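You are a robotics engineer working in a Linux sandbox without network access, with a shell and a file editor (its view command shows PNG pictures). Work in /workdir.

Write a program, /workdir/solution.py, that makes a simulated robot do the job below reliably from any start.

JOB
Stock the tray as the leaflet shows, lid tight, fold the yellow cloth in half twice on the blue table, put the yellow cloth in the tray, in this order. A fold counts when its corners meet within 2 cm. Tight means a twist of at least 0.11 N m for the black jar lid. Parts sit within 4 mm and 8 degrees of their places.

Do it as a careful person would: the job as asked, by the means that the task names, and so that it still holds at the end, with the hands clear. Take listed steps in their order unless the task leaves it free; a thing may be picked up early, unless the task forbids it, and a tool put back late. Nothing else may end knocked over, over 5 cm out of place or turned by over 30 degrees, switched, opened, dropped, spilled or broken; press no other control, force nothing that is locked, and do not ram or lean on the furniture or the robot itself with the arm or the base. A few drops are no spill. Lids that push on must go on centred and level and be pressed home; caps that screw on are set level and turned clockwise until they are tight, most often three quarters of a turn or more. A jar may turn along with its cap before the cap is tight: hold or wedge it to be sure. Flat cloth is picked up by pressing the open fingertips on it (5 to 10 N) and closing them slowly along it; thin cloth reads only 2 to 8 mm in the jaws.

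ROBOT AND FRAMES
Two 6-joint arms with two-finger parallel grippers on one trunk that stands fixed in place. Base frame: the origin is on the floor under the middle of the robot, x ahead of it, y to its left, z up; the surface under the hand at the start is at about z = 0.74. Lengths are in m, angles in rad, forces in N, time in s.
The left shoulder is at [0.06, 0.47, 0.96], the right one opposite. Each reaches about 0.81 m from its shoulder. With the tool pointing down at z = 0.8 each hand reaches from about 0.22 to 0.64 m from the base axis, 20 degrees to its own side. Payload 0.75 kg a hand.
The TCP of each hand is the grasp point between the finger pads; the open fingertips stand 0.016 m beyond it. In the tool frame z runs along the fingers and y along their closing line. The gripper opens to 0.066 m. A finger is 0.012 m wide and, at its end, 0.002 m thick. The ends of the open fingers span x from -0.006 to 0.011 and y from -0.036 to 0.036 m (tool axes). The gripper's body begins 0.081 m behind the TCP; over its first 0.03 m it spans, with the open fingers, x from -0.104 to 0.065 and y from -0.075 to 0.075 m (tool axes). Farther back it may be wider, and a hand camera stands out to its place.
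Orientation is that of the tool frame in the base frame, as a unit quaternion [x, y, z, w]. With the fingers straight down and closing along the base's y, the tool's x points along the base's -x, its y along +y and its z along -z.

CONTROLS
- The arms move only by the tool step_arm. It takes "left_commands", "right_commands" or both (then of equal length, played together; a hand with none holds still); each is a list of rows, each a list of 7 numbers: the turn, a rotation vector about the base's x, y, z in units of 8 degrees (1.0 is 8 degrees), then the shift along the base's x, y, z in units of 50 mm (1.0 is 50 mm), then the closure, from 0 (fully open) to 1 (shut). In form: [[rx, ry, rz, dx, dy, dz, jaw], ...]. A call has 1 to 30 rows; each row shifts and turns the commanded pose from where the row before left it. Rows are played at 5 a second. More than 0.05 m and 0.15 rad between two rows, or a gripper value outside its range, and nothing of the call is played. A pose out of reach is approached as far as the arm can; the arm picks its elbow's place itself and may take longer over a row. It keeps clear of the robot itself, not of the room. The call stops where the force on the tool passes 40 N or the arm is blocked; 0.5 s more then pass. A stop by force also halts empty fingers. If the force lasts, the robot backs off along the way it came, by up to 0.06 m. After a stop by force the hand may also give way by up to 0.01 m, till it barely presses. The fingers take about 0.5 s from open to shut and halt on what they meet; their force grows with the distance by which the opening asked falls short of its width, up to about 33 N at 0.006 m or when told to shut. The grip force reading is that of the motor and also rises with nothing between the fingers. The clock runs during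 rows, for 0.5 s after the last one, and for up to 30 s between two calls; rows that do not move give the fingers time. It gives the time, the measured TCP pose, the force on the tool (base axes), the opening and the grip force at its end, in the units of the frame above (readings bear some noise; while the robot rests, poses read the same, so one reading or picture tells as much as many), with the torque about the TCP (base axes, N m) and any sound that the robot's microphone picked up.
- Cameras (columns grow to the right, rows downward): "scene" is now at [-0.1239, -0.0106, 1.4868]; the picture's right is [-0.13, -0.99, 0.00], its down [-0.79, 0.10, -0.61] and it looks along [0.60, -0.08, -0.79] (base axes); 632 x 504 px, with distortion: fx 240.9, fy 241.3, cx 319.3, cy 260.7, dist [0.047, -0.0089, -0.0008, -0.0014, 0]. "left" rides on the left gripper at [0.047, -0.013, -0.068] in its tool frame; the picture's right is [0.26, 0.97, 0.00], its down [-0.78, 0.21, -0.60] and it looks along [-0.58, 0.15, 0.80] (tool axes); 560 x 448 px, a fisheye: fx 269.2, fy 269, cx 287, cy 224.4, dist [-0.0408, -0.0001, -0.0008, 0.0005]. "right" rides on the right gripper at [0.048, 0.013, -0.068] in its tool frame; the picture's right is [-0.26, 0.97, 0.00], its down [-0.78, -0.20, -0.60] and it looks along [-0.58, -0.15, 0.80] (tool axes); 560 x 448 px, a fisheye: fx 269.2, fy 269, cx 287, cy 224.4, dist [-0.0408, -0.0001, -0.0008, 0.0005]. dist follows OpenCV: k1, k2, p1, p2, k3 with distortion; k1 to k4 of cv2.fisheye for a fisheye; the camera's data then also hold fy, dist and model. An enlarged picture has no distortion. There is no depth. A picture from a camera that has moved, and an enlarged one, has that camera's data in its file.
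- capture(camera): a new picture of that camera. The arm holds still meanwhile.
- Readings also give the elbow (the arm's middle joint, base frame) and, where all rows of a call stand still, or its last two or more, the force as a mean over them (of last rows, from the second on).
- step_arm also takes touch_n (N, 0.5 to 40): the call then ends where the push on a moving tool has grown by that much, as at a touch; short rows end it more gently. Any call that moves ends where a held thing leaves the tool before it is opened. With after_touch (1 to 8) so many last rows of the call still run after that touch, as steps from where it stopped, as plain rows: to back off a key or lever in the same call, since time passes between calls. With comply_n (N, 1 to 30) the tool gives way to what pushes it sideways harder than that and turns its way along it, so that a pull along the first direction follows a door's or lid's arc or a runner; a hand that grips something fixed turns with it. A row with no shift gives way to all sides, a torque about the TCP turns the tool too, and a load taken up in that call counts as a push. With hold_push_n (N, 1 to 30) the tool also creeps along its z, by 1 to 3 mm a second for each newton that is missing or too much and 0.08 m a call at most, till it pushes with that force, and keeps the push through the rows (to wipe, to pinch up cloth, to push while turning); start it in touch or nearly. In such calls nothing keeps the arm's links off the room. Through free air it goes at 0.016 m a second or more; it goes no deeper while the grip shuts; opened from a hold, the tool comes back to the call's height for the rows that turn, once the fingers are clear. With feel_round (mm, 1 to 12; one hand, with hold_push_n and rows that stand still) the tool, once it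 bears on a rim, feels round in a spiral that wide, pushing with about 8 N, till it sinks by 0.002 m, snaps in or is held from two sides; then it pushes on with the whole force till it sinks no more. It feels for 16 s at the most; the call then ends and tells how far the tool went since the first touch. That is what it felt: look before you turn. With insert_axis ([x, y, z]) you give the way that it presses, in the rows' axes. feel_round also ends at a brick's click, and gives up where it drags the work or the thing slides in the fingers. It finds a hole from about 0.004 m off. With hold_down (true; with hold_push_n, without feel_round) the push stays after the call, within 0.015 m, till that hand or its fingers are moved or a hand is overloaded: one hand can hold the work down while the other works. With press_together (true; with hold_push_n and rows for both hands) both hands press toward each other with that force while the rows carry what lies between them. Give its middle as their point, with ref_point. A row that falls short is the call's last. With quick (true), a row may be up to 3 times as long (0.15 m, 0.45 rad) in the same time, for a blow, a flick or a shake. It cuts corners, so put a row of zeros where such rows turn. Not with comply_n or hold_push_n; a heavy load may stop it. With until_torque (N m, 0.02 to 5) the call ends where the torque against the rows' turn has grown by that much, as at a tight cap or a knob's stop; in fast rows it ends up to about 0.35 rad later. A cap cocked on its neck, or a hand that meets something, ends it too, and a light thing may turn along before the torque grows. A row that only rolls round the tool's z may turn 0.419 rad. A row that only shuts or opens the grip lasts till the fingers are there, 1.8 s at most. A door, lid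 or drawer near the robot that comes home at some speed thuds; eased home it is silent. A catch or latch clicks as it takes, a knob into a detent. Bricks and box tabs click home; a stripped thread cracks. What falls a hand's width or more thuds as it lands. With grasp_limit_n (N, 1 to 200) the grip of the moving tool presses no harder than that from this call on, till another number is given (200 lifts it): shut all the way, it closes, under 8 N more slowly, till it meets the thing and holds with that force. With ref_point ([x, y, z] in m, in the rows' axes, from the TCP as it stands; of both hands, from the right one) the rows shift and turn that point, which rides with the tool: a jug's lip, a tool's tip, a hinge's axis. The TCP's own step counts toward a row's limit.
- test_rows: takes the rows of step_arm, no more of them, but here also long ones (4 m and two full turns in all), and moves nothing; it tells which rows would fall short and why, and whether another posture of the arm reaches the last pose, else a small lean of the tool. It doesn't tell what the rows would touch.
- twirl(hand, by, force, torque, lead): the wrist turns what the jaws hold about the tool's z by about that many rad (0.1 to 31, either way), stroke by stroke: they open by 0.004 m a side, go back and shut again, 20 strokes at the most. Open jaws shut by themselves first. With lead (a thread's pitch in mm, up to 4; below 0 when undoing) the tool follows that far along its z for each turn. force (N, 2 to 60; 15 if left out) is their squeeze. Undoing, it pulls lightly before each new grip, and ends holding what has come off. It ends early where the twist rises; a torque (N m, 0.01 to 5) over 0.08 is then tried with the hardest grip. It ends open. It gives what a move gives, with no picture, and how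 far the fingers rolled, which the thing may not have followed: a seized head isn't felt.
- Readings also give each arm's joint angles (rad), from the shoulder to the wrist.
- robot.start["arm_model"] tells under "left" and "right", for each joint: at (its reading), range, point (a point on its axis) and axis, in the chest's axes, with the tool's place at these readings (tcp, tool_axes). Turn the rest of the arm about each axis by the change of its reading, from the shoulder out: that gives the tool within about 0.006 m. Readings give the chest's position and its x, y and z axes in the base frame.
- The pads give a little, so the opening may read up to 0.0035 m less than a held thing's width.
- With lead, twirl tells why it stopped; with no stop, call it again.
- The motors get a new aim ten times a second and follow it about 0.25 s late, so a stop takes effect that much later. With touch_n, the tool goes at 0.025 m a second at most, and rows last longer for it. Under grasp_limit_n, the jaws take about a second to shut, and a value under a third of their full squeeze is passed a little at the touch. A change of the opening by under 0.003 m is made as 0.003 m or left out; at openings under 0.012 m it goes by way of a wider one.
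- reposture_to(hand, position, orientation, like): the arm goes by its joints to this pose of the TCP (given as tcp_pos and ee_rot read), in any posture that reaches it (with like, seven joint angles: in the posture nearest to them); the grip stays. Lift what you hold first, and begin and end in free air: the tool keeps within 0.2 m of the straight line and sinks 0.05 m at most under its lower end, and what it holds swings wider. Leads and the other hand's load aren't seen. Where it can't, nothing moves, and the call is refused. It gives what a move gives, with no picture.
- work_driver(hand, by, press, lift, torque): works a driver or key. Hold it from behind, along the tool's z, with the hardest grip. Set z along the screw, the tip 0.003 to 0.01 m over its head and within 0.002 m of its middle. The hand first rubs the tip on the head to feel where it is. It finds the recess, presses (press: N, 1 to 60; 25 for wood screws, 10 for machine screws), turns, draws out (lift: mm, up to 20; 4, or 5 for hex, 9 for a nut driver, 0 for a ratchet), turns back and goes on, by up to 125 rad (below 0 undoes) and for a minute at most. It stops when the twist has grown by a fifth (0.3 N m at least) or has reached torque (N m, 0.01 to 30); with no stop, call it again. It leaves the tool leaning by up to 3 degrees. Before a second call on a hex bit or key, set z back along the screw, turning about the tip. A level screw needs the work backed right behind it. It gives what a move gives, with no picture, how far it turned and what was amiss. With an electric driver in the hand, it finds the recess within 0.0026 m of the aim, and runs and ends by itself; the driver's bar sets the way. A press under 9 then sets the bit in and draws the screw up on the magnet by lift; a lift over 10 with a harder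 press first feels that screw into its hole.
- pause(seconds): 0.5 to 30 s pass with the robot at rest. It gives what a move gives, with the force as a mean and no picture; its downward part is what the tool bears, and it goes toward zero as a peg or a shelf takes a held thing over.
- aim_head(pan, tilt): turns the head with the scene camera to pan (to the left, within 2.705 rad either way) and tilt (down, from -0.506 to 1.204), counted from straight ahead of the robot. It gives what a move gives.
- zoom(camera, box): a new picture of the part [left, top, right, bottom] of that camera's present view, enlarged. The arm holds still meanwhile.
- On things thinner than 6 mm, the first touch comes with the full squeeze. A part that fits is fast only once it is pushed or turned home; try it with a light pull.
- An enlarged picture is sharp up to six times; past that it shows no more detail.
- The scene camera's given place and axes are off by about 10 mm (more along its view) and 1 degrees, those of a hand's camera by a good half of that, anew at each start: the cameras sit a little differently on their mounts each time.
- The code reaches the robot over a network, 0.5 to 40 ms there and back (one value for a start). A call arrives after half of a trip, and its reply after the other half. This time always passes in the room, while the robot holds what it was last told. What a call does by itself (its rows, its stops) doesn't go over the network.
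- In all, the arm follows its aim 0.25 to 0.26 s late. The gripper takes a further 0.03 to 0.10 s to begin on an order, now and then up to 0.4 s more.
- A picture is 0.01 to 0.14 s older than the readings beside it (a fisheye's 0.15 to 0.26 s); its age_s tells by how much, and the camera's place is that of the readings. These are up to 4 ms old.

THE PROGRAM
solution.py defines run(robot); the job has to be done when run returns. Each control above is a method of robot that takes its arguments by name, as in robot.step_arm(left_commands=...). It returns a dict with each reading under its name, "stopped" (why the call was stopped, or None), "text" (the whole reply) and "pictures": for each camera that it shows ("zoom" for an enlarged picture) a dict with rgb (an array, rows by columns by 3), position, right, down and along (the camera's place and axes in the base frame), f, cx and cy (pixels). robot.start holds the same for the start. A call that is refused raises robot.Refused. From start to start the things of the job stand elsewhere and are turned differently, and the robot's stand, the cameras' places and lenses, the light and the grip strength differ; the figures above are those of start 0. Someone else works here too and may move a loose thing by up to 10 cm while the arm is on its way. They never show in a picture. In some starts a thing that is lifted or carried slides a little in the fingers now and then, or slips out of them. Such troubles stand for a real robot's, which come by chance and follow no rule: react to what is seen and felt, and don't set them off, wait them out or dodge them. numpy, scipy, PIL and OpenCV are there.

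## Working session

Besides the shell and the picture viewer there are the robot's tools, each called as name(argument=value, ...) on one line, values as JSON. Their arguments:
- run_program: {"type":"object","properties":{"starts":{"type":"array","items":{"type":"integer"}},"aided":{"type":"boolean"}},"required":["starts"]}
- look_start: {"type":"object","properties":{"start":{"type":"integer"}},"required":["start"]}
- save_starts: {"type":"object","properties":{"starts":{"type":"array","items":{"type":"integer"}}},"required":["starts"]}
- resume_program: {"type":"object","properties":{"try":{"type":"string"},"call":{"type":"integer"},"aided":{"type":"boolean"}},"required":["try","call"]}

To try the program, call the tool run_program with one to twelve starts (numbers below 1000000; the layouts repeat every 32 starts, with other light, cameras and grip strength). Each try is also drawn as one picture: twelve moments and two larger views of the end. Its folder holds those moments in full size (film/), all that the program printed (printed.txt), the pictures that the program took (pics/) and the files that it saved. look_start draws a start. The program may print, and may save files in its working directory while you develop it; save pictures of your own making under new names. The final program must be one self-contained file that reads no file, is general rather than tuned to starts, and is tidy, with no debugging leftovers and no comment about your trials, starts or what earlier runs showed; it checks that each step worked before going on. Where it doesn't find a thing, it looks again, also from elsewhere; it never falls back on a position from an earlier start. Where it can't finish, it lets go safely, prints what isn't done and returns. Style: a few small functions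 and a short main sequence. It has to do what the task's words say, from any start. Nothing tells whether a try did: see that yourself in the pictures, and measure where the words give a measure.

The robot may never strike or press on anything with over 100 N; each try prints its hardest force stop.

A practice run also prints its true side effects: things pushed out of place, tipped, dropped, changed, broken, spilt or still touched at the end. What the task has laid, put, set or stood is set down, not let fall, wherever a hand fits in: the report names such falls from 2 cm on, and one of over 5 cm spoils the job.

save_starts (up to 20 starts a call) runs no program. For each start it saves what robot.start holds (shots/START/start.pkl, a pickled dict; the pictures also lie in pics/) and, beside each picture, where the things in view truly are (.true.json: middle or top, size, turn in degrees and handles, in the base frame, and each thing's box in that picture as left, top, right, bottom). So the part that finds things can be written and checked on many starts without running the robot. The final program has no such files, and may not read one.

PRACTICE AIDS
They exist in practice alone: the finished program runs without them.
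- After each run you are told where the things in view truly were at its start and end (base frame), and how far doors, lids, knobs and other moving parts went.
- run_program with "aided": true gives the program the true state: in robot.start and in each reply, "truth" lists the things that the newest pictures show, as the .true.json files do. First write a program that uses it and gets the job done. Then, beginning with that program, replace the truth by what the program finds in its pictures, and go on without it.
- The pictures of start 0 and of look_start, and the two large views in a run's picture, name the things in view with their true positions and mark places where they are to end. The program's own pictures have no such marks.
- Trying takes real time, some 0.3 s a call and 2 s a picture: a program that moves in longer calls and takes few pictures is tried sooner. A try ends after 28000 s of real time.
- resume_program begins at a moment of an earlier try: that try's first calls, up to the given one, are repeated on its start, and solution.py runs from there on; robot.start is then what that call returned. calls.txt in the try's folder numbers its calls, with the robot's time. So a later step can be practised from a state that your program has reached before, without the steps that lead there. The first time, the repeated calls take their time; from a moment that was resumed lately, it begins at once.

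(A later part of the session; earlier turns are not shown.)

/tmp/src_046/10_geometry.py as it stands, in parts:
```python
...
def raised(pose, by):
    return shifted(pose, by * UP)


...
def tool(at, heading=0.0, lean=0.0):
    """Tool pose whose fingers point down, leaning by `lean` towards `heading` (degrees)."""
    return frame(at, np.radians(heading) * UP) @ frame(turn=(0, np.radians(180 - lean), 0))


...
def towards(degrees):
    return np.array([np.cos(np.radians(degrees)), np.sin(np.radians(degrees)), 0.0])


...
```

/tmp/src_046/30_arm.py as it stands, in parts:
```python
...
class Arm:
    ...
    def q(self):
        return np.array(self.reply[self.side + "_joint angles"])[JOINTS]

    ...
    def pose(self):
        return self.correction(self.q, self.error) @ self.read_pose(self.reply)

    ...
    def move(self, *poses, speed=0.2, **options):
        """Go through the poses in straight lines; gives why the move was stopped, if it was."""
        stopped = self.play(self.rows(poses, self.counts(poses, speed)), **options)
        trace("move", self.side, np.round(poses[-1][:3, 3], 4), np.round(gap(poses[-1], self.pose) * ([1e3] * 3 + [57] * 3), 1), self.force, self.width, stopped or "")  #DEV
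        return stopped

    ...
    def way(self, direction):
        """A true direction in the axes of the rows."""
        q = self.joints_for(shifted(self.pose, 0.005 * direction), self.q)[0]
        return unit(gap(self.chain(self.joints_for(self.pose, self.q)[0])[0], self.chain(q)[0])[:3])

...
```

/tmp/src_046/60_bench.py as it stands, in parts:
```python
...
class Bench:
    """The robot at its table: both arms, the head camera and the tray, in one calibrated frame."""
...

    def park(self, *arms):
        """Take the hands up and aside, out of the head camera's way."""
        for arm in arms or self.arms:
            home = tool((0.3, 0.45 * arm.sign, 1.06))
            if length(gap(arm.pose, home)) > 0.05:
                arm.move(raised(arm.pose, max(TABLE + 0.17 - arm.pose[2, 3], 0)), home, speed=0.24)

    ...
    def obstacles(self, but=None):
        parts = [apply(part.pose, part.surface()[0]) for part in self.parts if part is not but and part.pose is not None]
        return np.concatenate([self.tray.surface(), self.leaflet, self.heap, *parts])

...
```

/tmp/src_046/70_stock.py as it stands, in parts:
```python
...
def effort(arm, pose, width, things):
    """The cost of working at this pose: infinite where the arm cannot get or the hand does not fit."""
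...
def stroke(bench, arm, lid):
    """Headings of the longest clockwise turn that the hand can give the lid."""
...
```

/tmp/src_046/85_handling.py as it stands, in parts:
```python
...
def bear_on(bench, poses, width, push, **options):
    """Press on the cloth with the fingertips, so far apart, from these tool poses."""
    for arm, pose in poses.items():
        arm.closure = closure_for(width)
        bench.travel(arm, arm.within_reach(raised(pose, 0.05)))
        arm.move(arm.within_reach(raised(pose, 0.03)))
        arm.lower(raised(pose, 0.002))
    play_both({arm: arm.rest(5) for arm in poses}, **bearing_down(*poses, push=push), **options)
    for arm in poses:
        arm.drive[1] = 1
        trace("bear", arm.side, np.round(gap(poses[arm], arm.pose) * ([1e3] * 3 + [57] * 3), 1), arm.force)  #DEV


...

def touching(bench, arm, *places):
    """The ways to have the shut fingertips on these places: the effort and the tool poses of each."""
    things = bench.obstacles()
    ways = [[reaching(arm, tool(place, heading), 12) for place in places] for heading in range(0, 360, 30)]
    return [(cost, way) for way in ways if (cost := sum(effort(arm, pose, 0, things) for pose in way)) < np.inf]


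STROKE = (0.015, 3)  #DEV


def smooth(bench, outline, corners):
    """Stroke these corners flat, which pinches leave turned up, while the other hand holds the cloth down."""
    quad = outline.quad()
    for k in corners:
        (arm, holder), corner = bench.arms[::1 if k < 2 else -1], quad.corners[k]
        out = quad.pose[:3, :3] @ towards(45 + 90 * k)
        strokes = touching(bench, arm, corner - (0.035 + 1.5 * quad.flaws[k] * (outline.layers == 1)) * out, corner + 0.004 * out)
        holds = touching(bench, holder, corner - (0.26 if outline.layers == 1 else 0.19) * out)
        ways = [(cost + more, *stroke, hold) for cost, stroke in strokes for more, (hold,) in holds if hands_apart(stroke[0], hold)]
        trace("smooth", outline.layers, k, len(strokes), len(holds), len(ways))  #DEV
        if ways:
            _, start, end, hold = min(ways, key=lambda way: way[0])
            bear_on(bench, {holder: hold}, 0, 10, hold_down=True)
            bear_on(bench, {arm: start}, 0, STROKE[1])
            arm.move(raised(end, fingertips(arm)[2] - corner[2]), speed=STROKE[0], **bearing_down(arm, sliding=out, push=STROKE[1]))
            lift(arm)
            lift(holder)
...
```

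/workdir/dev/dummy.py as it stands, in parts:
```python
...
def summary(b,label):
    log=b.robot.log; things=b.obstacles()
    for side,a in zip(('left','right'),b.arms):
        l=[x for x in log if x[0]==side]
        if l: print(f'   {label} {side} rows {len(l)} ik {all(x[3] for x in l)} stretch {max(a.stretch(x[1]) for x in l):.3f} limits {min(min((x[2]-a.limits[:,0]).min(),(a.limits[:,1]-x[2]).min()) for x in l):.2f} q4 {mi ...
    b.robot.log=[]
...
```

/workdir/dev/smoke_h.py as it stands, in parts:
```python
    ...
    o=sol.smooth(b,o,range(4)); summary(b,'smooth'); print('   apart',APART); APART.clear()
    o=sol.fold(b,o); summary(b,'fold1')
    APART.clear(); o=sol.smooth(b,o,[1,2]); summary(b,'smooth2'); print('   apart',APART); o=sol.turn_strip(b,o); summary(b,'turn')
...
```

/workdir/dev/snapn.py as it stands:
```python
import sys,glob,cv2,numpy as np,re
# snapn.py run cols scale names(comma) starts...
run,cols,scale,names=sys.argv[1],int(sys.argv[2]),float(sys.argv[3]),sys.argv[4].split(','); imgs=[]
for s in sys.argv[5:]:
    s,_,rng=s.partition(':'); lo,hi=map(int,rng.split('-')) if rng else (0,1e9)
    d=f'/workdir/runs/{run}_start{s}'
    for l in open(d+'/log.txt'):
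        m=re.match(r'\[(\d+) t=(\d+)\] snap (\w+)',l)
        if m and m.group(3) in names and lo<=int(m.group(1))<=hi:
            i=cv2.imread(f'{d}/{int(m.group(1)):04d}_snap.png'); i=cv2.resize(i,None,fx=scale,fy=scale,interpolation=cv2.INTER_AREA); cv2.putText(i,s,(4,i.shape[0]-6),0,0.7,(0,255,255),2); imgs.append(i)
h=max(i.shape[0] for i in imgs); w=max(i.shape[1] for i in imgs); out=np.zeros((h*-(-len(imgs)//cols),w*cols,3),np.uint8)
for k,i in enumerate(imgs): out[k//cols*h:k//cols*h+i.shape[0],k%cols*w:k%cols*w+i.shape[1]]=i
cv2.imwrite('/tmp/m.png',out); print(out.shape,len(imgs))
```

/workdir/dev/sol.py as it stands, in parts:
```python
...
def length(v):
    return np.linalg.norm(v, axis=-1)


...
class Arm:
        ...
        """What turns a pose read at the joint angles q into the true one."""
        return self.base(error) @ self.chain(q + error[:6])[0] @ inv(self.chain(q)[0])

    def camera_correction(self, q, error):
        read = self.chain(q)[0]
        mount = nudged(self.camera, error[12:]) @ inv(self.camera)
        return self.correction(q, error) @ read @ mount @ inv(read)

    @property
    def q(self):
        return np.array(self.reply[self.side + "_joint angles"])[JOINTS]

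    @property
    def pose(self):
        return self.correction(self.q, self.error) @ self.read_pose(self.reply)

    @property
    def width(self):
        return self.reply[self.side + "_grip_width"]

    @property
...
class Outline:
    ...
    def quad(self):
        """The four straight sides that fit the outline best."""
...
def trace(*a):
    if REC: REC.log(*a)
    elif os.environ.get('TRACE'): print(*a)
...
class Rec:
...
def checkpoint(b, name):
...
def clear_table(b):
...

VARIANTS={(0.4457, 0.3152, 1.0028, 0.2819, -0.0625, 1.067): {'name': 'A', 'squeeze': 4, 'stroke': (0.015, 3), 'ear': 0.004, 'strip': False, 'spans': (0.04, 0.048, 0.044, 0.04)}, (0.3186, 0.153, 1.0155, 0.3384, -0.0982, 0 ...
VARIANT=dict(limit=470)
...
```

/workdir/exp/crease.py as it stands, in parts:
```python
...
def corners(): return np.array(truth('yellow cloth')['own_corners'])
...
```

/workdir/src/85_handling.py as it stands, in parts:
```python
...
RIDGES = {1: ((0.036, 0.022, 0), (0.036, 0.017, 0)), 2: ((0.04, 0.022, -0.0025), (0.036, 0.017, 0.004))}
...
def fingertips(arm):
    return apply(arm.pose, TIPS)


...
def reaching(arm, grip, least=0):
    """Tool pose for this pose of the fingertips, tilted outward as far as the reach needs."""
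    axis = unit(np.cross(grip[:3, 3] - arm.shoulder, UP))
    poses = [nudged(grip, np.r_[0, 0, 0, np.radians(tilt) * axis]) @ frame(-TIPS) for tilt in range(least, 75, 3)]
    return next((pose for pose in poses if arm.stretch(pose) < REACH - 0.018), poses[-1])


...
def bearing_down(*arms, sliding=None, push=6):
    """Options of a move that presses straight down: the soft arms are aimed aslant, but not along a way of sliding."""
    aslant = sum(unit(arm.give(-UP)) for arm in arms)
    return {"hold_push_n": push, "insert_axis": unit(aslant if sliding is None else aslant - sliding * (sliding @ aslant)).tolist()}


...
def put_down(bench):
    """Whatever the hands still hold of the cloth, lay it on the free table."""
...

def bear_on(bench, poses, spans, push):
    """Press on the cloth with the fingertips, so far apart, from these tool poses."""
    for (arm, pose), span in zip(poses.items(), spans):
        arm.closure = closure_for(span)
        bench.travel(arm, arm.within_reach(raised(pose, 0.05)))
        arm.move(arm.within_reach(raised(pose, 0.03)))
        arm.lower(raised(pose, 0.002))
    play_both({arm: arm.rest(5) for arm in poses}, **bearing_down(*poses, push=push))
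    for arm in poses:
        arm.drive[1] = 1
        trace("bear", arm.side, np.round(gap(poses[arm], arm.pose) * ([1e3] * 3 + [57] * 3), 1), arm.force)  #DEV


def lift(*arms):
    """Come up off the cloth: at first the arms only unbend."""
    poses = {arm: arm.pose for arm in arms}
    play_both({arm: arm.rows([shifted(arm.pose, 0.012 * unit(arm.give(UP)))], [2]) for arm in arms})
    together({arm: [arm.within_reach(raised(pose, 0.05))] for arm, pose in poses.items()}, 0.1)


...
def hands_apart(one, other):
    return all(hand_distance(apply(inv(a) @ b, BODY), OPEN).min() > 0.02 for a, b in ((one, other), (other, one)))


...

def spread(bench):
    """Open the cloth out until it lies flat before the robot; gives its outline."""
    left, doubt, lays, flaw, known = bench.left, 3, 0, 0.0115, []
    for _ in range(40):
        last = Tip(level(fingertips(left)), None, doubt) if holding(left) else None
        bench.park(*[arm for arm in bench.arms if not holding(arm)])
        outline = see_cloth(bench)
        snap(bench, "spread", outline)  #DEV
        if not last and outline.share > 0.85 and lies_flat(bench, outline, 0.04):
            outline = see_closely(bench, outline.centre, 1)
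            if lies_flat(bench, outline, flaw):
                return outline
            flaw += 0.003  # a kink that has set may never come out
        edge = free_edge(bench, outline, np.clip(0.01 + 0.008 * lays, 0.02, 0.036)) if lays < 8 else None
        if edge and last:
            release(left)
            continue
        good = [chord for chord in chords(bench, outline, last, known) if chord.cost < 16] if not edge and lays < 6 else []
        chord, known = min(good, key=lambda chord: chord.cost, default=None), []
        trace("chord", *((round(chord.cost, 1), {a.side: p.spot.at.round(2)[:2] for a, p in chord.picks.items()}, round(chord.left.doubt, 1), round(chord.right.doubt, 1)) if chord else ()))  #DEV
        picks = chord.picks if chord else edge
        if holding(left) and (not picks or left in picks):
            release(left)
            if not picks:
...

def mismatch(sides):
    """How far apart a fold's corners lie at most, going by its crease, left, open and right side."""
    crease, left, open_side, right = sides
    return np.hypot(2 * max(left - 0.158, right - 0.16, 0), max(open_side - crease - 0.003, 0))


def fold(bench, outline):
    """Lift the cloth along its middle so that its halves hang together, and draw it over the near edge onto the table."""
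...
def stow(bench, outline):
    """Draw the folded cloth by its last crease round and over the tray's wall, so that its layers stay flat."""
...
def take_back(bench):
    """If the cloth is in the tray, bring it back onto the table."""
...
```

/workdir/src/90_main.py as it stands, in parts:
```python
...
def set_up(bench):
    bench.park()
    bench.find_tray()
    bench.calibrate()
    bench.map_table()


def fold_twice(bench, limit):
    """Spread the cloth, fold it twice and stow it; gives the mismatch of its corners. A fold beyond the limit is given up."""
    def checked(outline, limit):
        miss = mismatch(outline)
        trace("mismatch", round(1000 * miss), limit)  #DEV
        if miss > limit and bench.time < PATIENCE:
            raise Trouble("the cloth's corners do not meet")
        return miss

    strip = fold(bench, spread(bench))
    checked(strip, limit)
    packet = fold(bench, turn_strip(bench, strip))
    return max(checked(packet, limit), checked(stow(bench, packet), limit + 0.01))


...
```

```bash
cd /workdir; python3 - <<'E'
def edit(p,*pairs):
    t=open(p).read()
    for a,b in pairs:
        assert t.count(a)==1,(a,t.count(a)); t=t.replace(a,b)
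    open(p,'w').write(t)
edit('src/60_bench.py',('''    def park(self, *arms):''','''    @property
    def time(self):
        return max(arm.reply["time"] for arm in self.arms)

    def park(self, *arms):'''))
edit('src/85_handling.py',('''def mismatch(sides):
    """How far apart a fold's corners lie at most, going by its crease, left, open and right side."""
    crease, left, open_side, right = sides
''','''def mismatch(outline, turned=0):
    """How far apart a fold's corners lie, going by its sides; its crease is turned so many quarters from the far side."""
    crease, left, open_side, right = np.roll(outline.quad().sides, turned)
'''))
edit('src/90_main.py',('''    def checked(outline, limit):
        miss = mismatch(outline)
''','''    def checked(miss, limit):
'''),('''    checked(strip, limit)
''','''    checked(mismatch(strip), limit)
'''),('''max(checked(packet, limit), checked(stow(bench, packet), limit + 0.01))''','''max(checked(mismatch(packet), limit), checked(mismatch(stow(bench, packet), 1), limit + 0.01))'''))
src=open('exp/h2.py').read().split('\n')[0]
keys=list(eval(src.split('=',1)[1]))
def v(span,big): return dict(name=f'{span}-{big}',ridges=((span/1000,0.022,-0.003 if big else -0.002),(0.036,0.017,0.008 if big else 0.004)))
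var=[v(38,0),v(42,0),v(38,1),v(42,1),v(38,1),v(42,0),v(38,0),v(42,1),v(38,1),v(42,0),v(42,1),v(38,0)]
open('exp/h5.py','w').write('VARIANTS='+repr(dict(zip(keys,var)))+'''
VARIANT=dict(limit=650)
def run(robot):
    VARIANT.update(VARIANTS[min(VARIANTS,key=lambda k:length(np.r_[robot.start['left_tcp_pos'],robot.start['right_tcp_pos']]-k))]); RIDGES[2]=VARIANT['ridges']
    robot=Rec(robot); b=Bench(robot); set_up(b); clear_table(b); b.park(); trace('variant',VARIANT); b.heap=b.heap[:0]
    for attempt in range(4):
        try:
            if attempt: put_down(b); take_back(b)
            checkpoint(b,'cloth'); fold_twice(b,1)
        except robot.Refused as e: print(e); trace('refused',e); return
        except Exception as e: print(repr(e)); trace('trouble',repr(e),traceback.format_exc()[-600:])
        if b.time>560: return
''')
E
sed -i 's/    o=sol.smooth(b,o,range(4)); summary(b,.smooth.); print(.   apart.,APART); APART.clear()//; s/APART.clear(); o=sol.smooth(b,o,\[1,2\]); summary(b,.smooth2.); print(.   apart.,APART); //; /o=sol.smooth(b,o,\[1\])/d' dev/smoke_h.py
python3 build.py exp/h5.py && timeout 500 python3 dev/smoke_h.py 043_start163 045_start87 2>&1 | tail -40; python3 -m pyflakes dev/sol.py 2>/dev/null | head
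```

```text
      lean left -8
      lean right -8
   fold1 left rows 120 ik True stretch 0.579 limits 0.19 q4 0.66 clear 0.046 at [0.224 0.201 0.824]
   fold1 right rows 125 ik True stretch 0.588 limits 0.09 q4 0.78 clear 0.043 at [ 0.221 -0.081  0.82 ]
   turn left rows 81 ik True stretch 0.577 limits 0.10 q4 0.68 clear 0.042 at [0.553 0.011 0.767]
   turn right rows 87 ik True stretch 0.581 limits 0.16 q4 0.95 clear 0.022 at [ 0.314 -0.049  0.764]
      lean left -18
      lean right -18
   fold2 left rows 104 ik True stretch 0.552 limits 0.35 q4 0.61 clear 0.041 at [0.222 0.065 0.841]
   fold2 right rows 117 ik True stretch 0.584 limits 0.15 q4 0.58 clear 0.027 at [ 0.44  -0.023  0.759]
   stow left rows 2 ik True stretch 0.387 limits 0.55 q4 1.51 clear 0.254 at [0.293 0.453 1.043]
   stow right rows 104 ik True stretch 0.596 limits -0.03 q4 0.41 clear -0.000 at [ 0.417 -0.339  0.756]
      lean right 0
      lean right 0
      lean right 0
      lean right 0
   take left rows 52 ik True stretch 0.480 limits 0.17 q4 1.60 clear 0.273 at [0.304 0.449 1.057]
   take right rows 374 ik True stretch 0.581 limits 0.18 q4 0.79 clear 0.010 at [ 0.421 -0.281  0.772]
045_start87 [ 0.2996 -0.0021  0.74  ] [ 0.2989 -0.1141  0.74  ]
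   flat left rows 76 ik True stretch 0.576 limits 0.15 q4 0.62 clear 0.054 at [0.64  0.255 0.798]
   flat right rows 77 ik True stretch 0.593 limits -0.00 q4 0.32 clear 0.009 at [ 0.624 -0.033  0.784]
   flat True [-0.0035  0.0299  0.0271]
      lean left -8
      lean right -16
   fold1 left rows 127 ik True stretch 0.576 limits 0.21 q4 0.69 clear 0.056 at [0.31  0.225 0.818]
   fold1 right rows 135 ik True stretch 0.587 limits 0.08 q4 0.46 clear 0.041 at [ 0.488 -0.057  0.772]
   turn left rows 81 ik True stretch 0.577 limits 0.05 q4 0.43 clear 0.027 at [0.6   0.012 0.769]
   turn right rows 88 ik True stretch 0.589 limits 0.06 q4 0.93 clear 0.039 at [ 0.375 -0.035  0.761]
      lean left -18
      lean right -18
   fold2 left rows 104 ik True stretch 0.583 limits 0.11 q4 0.65 clear 0.049 at [0.308 0.071 0.815]
   fold2 right rows 112 ik True stretch 0.584 limits 0.08 q4 0.63 clear 0.041 at [ 0.488 -0.052  0.775]
   stow left rows 2 ik True stretch 0.387 limits 0.55 q4 1.51 clear 0.252 at [0.293 0.453 1.04 ]
   stow right rows 103 ik True stretch 0.594 limits -0.03 q4 0.54 clear 0.004 at [ 0.464 -0.291  0.767]
      lean right 0
      lean right 0
      lean right 0
      lean right 0
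   take left rows 52 ik True stretch 0.480 limits 0.17 q4 1.60 clear 0.273 at [0.304 0.449 1.057]
   take right rows 409 ik True stretch 0.577 limits 0.12 q4 0.72 clear 0.009 at [ 0.467 -0.234  0.771]
```

```bash
cd /workdir; grep -v "\] move\|\] press" runs/046_start200/log.txt | grep "\] step\|\] chord\|\] pinch\|apart" | cut -c1-130; python3 dev/snapn.py 046 5 0.5 spread 200 133 27
```

```text
[75 t=106] step 0.3 end 0.147 0.02 -169
[75 t=106] chord
[88 t=121] pinch left [0.5047 0.455  0.742 ] 91 [ 0.   -0.04 -1.  ] width 0.0028 0 tips [0.5072 0.4325 0.7473] truth ([[0.549, 0.3
[92 t=132] step 0.45 end 0.296 0.029 163
[92 t=132] chord 4.9 {'right': array([0.4 , 0.02])} 2.1 3
[107 t=154] pinch right [0.388 0.032 0.742] -177 [ 0.02  0.34 -0.94] width 0.0025 0 tips [0.4164 0.0334 0.7457] truth ([[0.484, 0.
[107 t=154] apart 0.31 38
[113 t=172] step 0.59 end 0.308 0.04 -146
[113 t=172] chord 11.5 {'left': array([0.61, 0.31]), 'right': array([ 0.55, -0.05])} 2.6 3
[129 t=190] pinch left [0.5975 0.3013 0.742 ] 133 [ 0.15  0.09 -0.98] width 0.0026 0 tips [0.6169 0.2865 0.7478] truth ([[0.439, 0
[143 t=211] pinch right [ 0.555 -0.057  0.742] -106 [ 0.57 -0.13 -0.81] width 0.0025 0 tips [ 0.5584 -0.0312  0.7471] truth ([[0.4
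[143 t=211] apart 0.323 10
[149 t=226] step 0.57 end 0.296 0.035 -140
[149 t=226] chord 14.8 {'left': array([0.38, 0.15])} 3.1 0.4
[164 t=246] pinch left [0.3826 0.1516 0.742 ] -138 [ 0.03  0.03 -1.  ] width 0.002 0 tips [0.4002 0.1702 0.7435] truth ([[0.441, 0
[168 t=254] step 0.56 end 0.277 0.006 176
[168 t=254] chord 6.3 {'left': array([0.37, 0.23]), 'right': array([ 0.34, -0.04])} 3 0.4
[182 t=275] pinch left [0.3699 0.2205 0.742 ] 82 [-0.01 -0.04 -1.  ] width 0.0059 0 tips [0.3651 0.197  0.7455] truth ([[0.438, -0
[197 t=292] pinch right [ 0.341  -0.0392  0.742 ] 176 [ 0.04 -0.   -1.  ] width 0.002 0 tips [ 0.3723 -0.0449  0.7459] truth ([[0.
[197 t=292] apart 0.242 -2
[203 t=307] step 0.63 end 0.193 0.029 171
[203 t=307] chord 10.8 {'left': array([0.64, 0.23]), 'right': array([ 0.41, -0.02])} 3 3
[218 t=325] pinch left [0.6357 0.2265 0.742 ] 35 [ 0.24 -0.41 -0.88] width 0.0058 0 tips [0.6166 0.2056 0.7462] truth ([[0.425, 0.
[233 t=342] pinch right [ 0.411 -0.018  0.742] -100 [ 0.01  0.04 -1.  ] width 0.0022 0 tips [0.4144 0.0083 0.7437] truth ([[0.425,
[233 t=342] apart 0.283 46
[240 t=357] step 0.54 end 0.286 0.019 -148
[240 t=357] chord 15.7 {'left': array([0.38, 0.19])} 3.5 0.3
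[255 t=375] pinch left [0.3851 0.1877 0.742 ] -155 [ 0.04  0.02 -1.  ] width 0.002 0 tips [0.4058 0.2004 0.7448] truth ([[0.409, 0
[259 t=384] step 0.46 end 0.263 0.025 158
[259 t=384] chord
[274 t=407] pinch left [ 0.357  -0.0568  0.742 ] -151 [ 0.2  -0.28 -0.94] width 0.002 0 tips [ 0.3839 -0.0476  0.7475] truth ([[0.
[278 t=417] step 0.38 end 0.135 0.014 -156
[278 t=417] chord 10.9 {'left': array([0.63, 0.31]), 'right': array([0.39, 0.06])} 3 3
[295 t=435] pinch left [0.6043 0.3077 0.742 ] 46 [ 0.1  -0.15 -0.98] width 0.0 0 tips [0.5899 0.2831 0.7471] truth ([[0.585, 0.292
[311 t=456] pinch left [0.5701 0.2994 0.742 ] 46 [ 0.1  -0.15 -0.98] width 0.0032 0 tips [0.5551 0.2765 0.7422] truth ([[0.56, 0.2
[326 t=477] pinch right [0.39  0.064 0.742] -169 [-0.06  0.47 -0.88] width 0.0062 0 tips [0.4173 0.069  0.747 ] truth ([[0.56, 0.2
[326 t=477] apart 0.249 34
(1260, 1580, 3) 22
```

View /tmp/m.png

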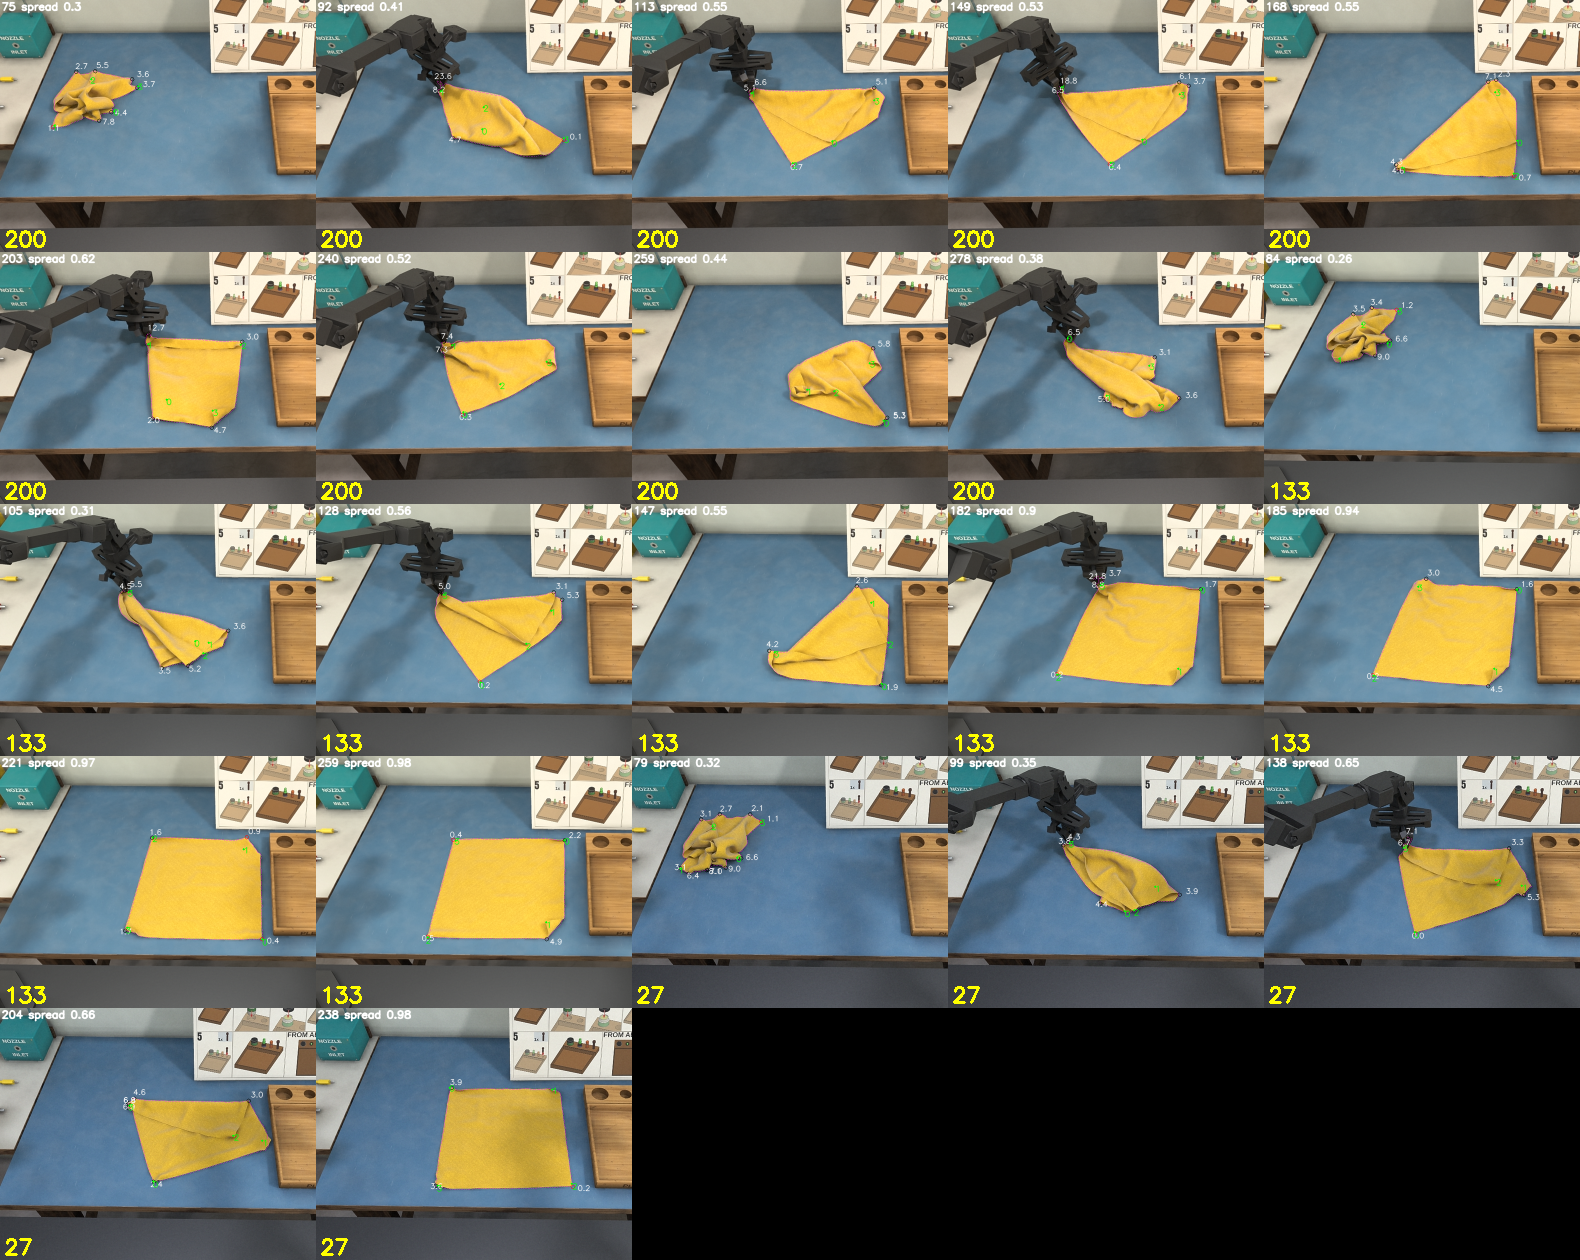

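```bash
cd /workdir; python3 - <<'E'
def edit(p,*pairs):
    t=open(p).read()
    for a,b in pairs:
        assert t.count(a)==1,(a,t.count(a)); t=t.replace(a,b)
    open(p,'w').write(t)
edit('src/85_handling.py',('''def spread(bench):''','''def touching(bench, arm, *places):
    """The ways to have the shut fingertips on these places: the effort and the tool poses of each."""
    things = bench.obstacles()
    ways = [[reaching(arm, tool(place, heading), 12) for place in places] for heading in range(0, 360, 30)]
    return [(cost, way) for way in ways if (cost := sum(effort(arm, pose, 0, things) for pose in way)) < np.inf]


def smooth(bench, quad):
    """Stroke the worst dog-ear flat while the other hand holds the cloth down; gives whether there was one within reach."""
    k = quad.flaws.argmax()
    (arm, holder), corner, out = bench.arms[::1 if k < 2 else -1], quad.corners[k], quad.pose[:3, :3] @ towards(45 + 90 * k)
    strokes = touching(bench, arm, corner - (0.03 + 1.5 * quad.flaws[k]) * out, corner + 0.004 * out)
    holds = touching(bench, holder, corner - 0.26 * out)
    ways = [(cost + more, *stroke, hold) for cost, stroke in strokes for more, (hold,) in holds if hands_apart(stroke[0], hold)]
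    trace("smooth", k, len(strokes), len(holds), len(ways))  #DEV
    if ways:
        _, start, end, hold = min(ways, key=lambda way: way[0])
        bear_on(bench, {holder: hold}, [0], 10, hold_down=True)
        bear_on(bench, {arm: start}, [0], 6)
        arm.move(raised(end, fingertips(arm)[2] - corner[2]), speed=0.008, **bearing_down(arm, sliding=out))
        lift(arm)
        lift(holder)
    return bool(ways)


def spread(bench):'''),('''            flaw += 0.003  # a kink that has set may never come out
''','''            flaw += 0.003  # a kink that has set may never come out
            if outline.quad().flaws.max() > flaw and smooth(bench, outline.quad()):
                continue
'''),("def bear_on(bench, poses, spans, push):","def bear_on(bench, poses, spans, push, **options):"),("**bearing_down(*poses, push=push))","**bearing_down(*poses, push=push), **options)"))
t=open('src/85_handling.py').read()
t=t.replace('"""Stroke the worst dog-ear flat while the other hand holds the cloth down; gives whether there was one within reach."""','"""Stroke the worst dog-ear flat while the other hand holds the cloth down; gives whether the hands reached it."""')
open('src/85_handling.py','w').write(t)
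E
grep -n "def spread" -A22 src/85_handling.py; python3 build.py exp/h5.py; cat > /tmp/sm.py <<'E'
import sys; sys.path.insert(0,'dev'); sys.argv=sys.argv[:1]+['043_start163']
t=open('dev/smoke_h.py').read().replace("    o=sol.fold(b,o); summary(b,'fold1')","    q=o.quad(); q.flaws[2]=0.03; print(sol.smooth(b,q)); b.park(); summary(b,'smooth'); print(sol.mismatch(o), b.time); sys.exit()")
exec(t)
E
timeout 300 python3 /tmp/sm.py 2>&1 | tail
```

```text
357:def spread(bench):
358-    """Open the cloth out until it lies flat before the robot; gives its outline."""
359-    left, doubt, lays, flaw, known = bench.left, 3, 0, 0.0115, []
360-    for _ in range(40):
361-        last = Tip(level(fingertips(left)), None, doubt) if holding(left) else None
362-        bench.park(*[arm for arm in bench.arms if not holding(arm)])
363-        outline = see_cloth(bench)
364-        snap(bench, "spread", outline)  #DEV
365-        if not last and outline.share > 0.85 and lies_flat(bench, outline, 0.04):
366-            outline = see_closely(bench, outline.centre, 1)
367-            if lies_flat(bench, outline, flaw):
368-                return outline
369-            flaw += 0.003  # a kink that has set may never come out
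370-            if outline.quad().flaws.max() > flaw and smooth(bench, outline.quad()):
371-                continue
372-        edge = free_edge(bench, outline, np.clip(0.01 + 0.008 * lays, 0.02, 0.036)) if lays < 8 else None
373-        if edge and last:
374-            release(left)
375-            continue
376-        good = [chord for chord in chords(bench, outline, last, known) if chord.cost < 16] if not edge and lays < 6 else []
377-        chord, known = min(good, key=lambda chord: chord.cost, default=None), []
378-        trace("chord", *((round(chord.cost, 1), {a.side: p.spot.at.round(2)[:2] for a, p in chord.picks.items()}, round(chord.left.doubt, 1), round(chord.right.doubt, 1)) if chord else ()))  #DEV
379-        picks = chord.picks if chord else edge
043_start163 [ 0.2519 -0.0025  0.74  ] [ 0.2503 -0.1591  0.74  ]
   flat left rows 75 ik True stretch 0.579 limits 0.17 q4 0.61 clear 0.033 at [0.295 0.206 0.753]
   flat right rows 76 ik True stretch 0.577 limits 0.14 q4 0.76 clear 0.020 at [ 0.588 -0.073  0.776]
   flat True [0.0037 0.0143 0.0221]
True
   smooth left rows 58 ik True stretch 0.587 limits 0.09 q4 0.83 clear 0.055 at [0.474 0.098 0.76 ]
   smooth right rows 114 ik True stretch 0.558 limits 0.40 q4 0.51 clear 0.034 at [ 0.291 -0.088  0.77 ]
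0.32399998569488525 92.1
```

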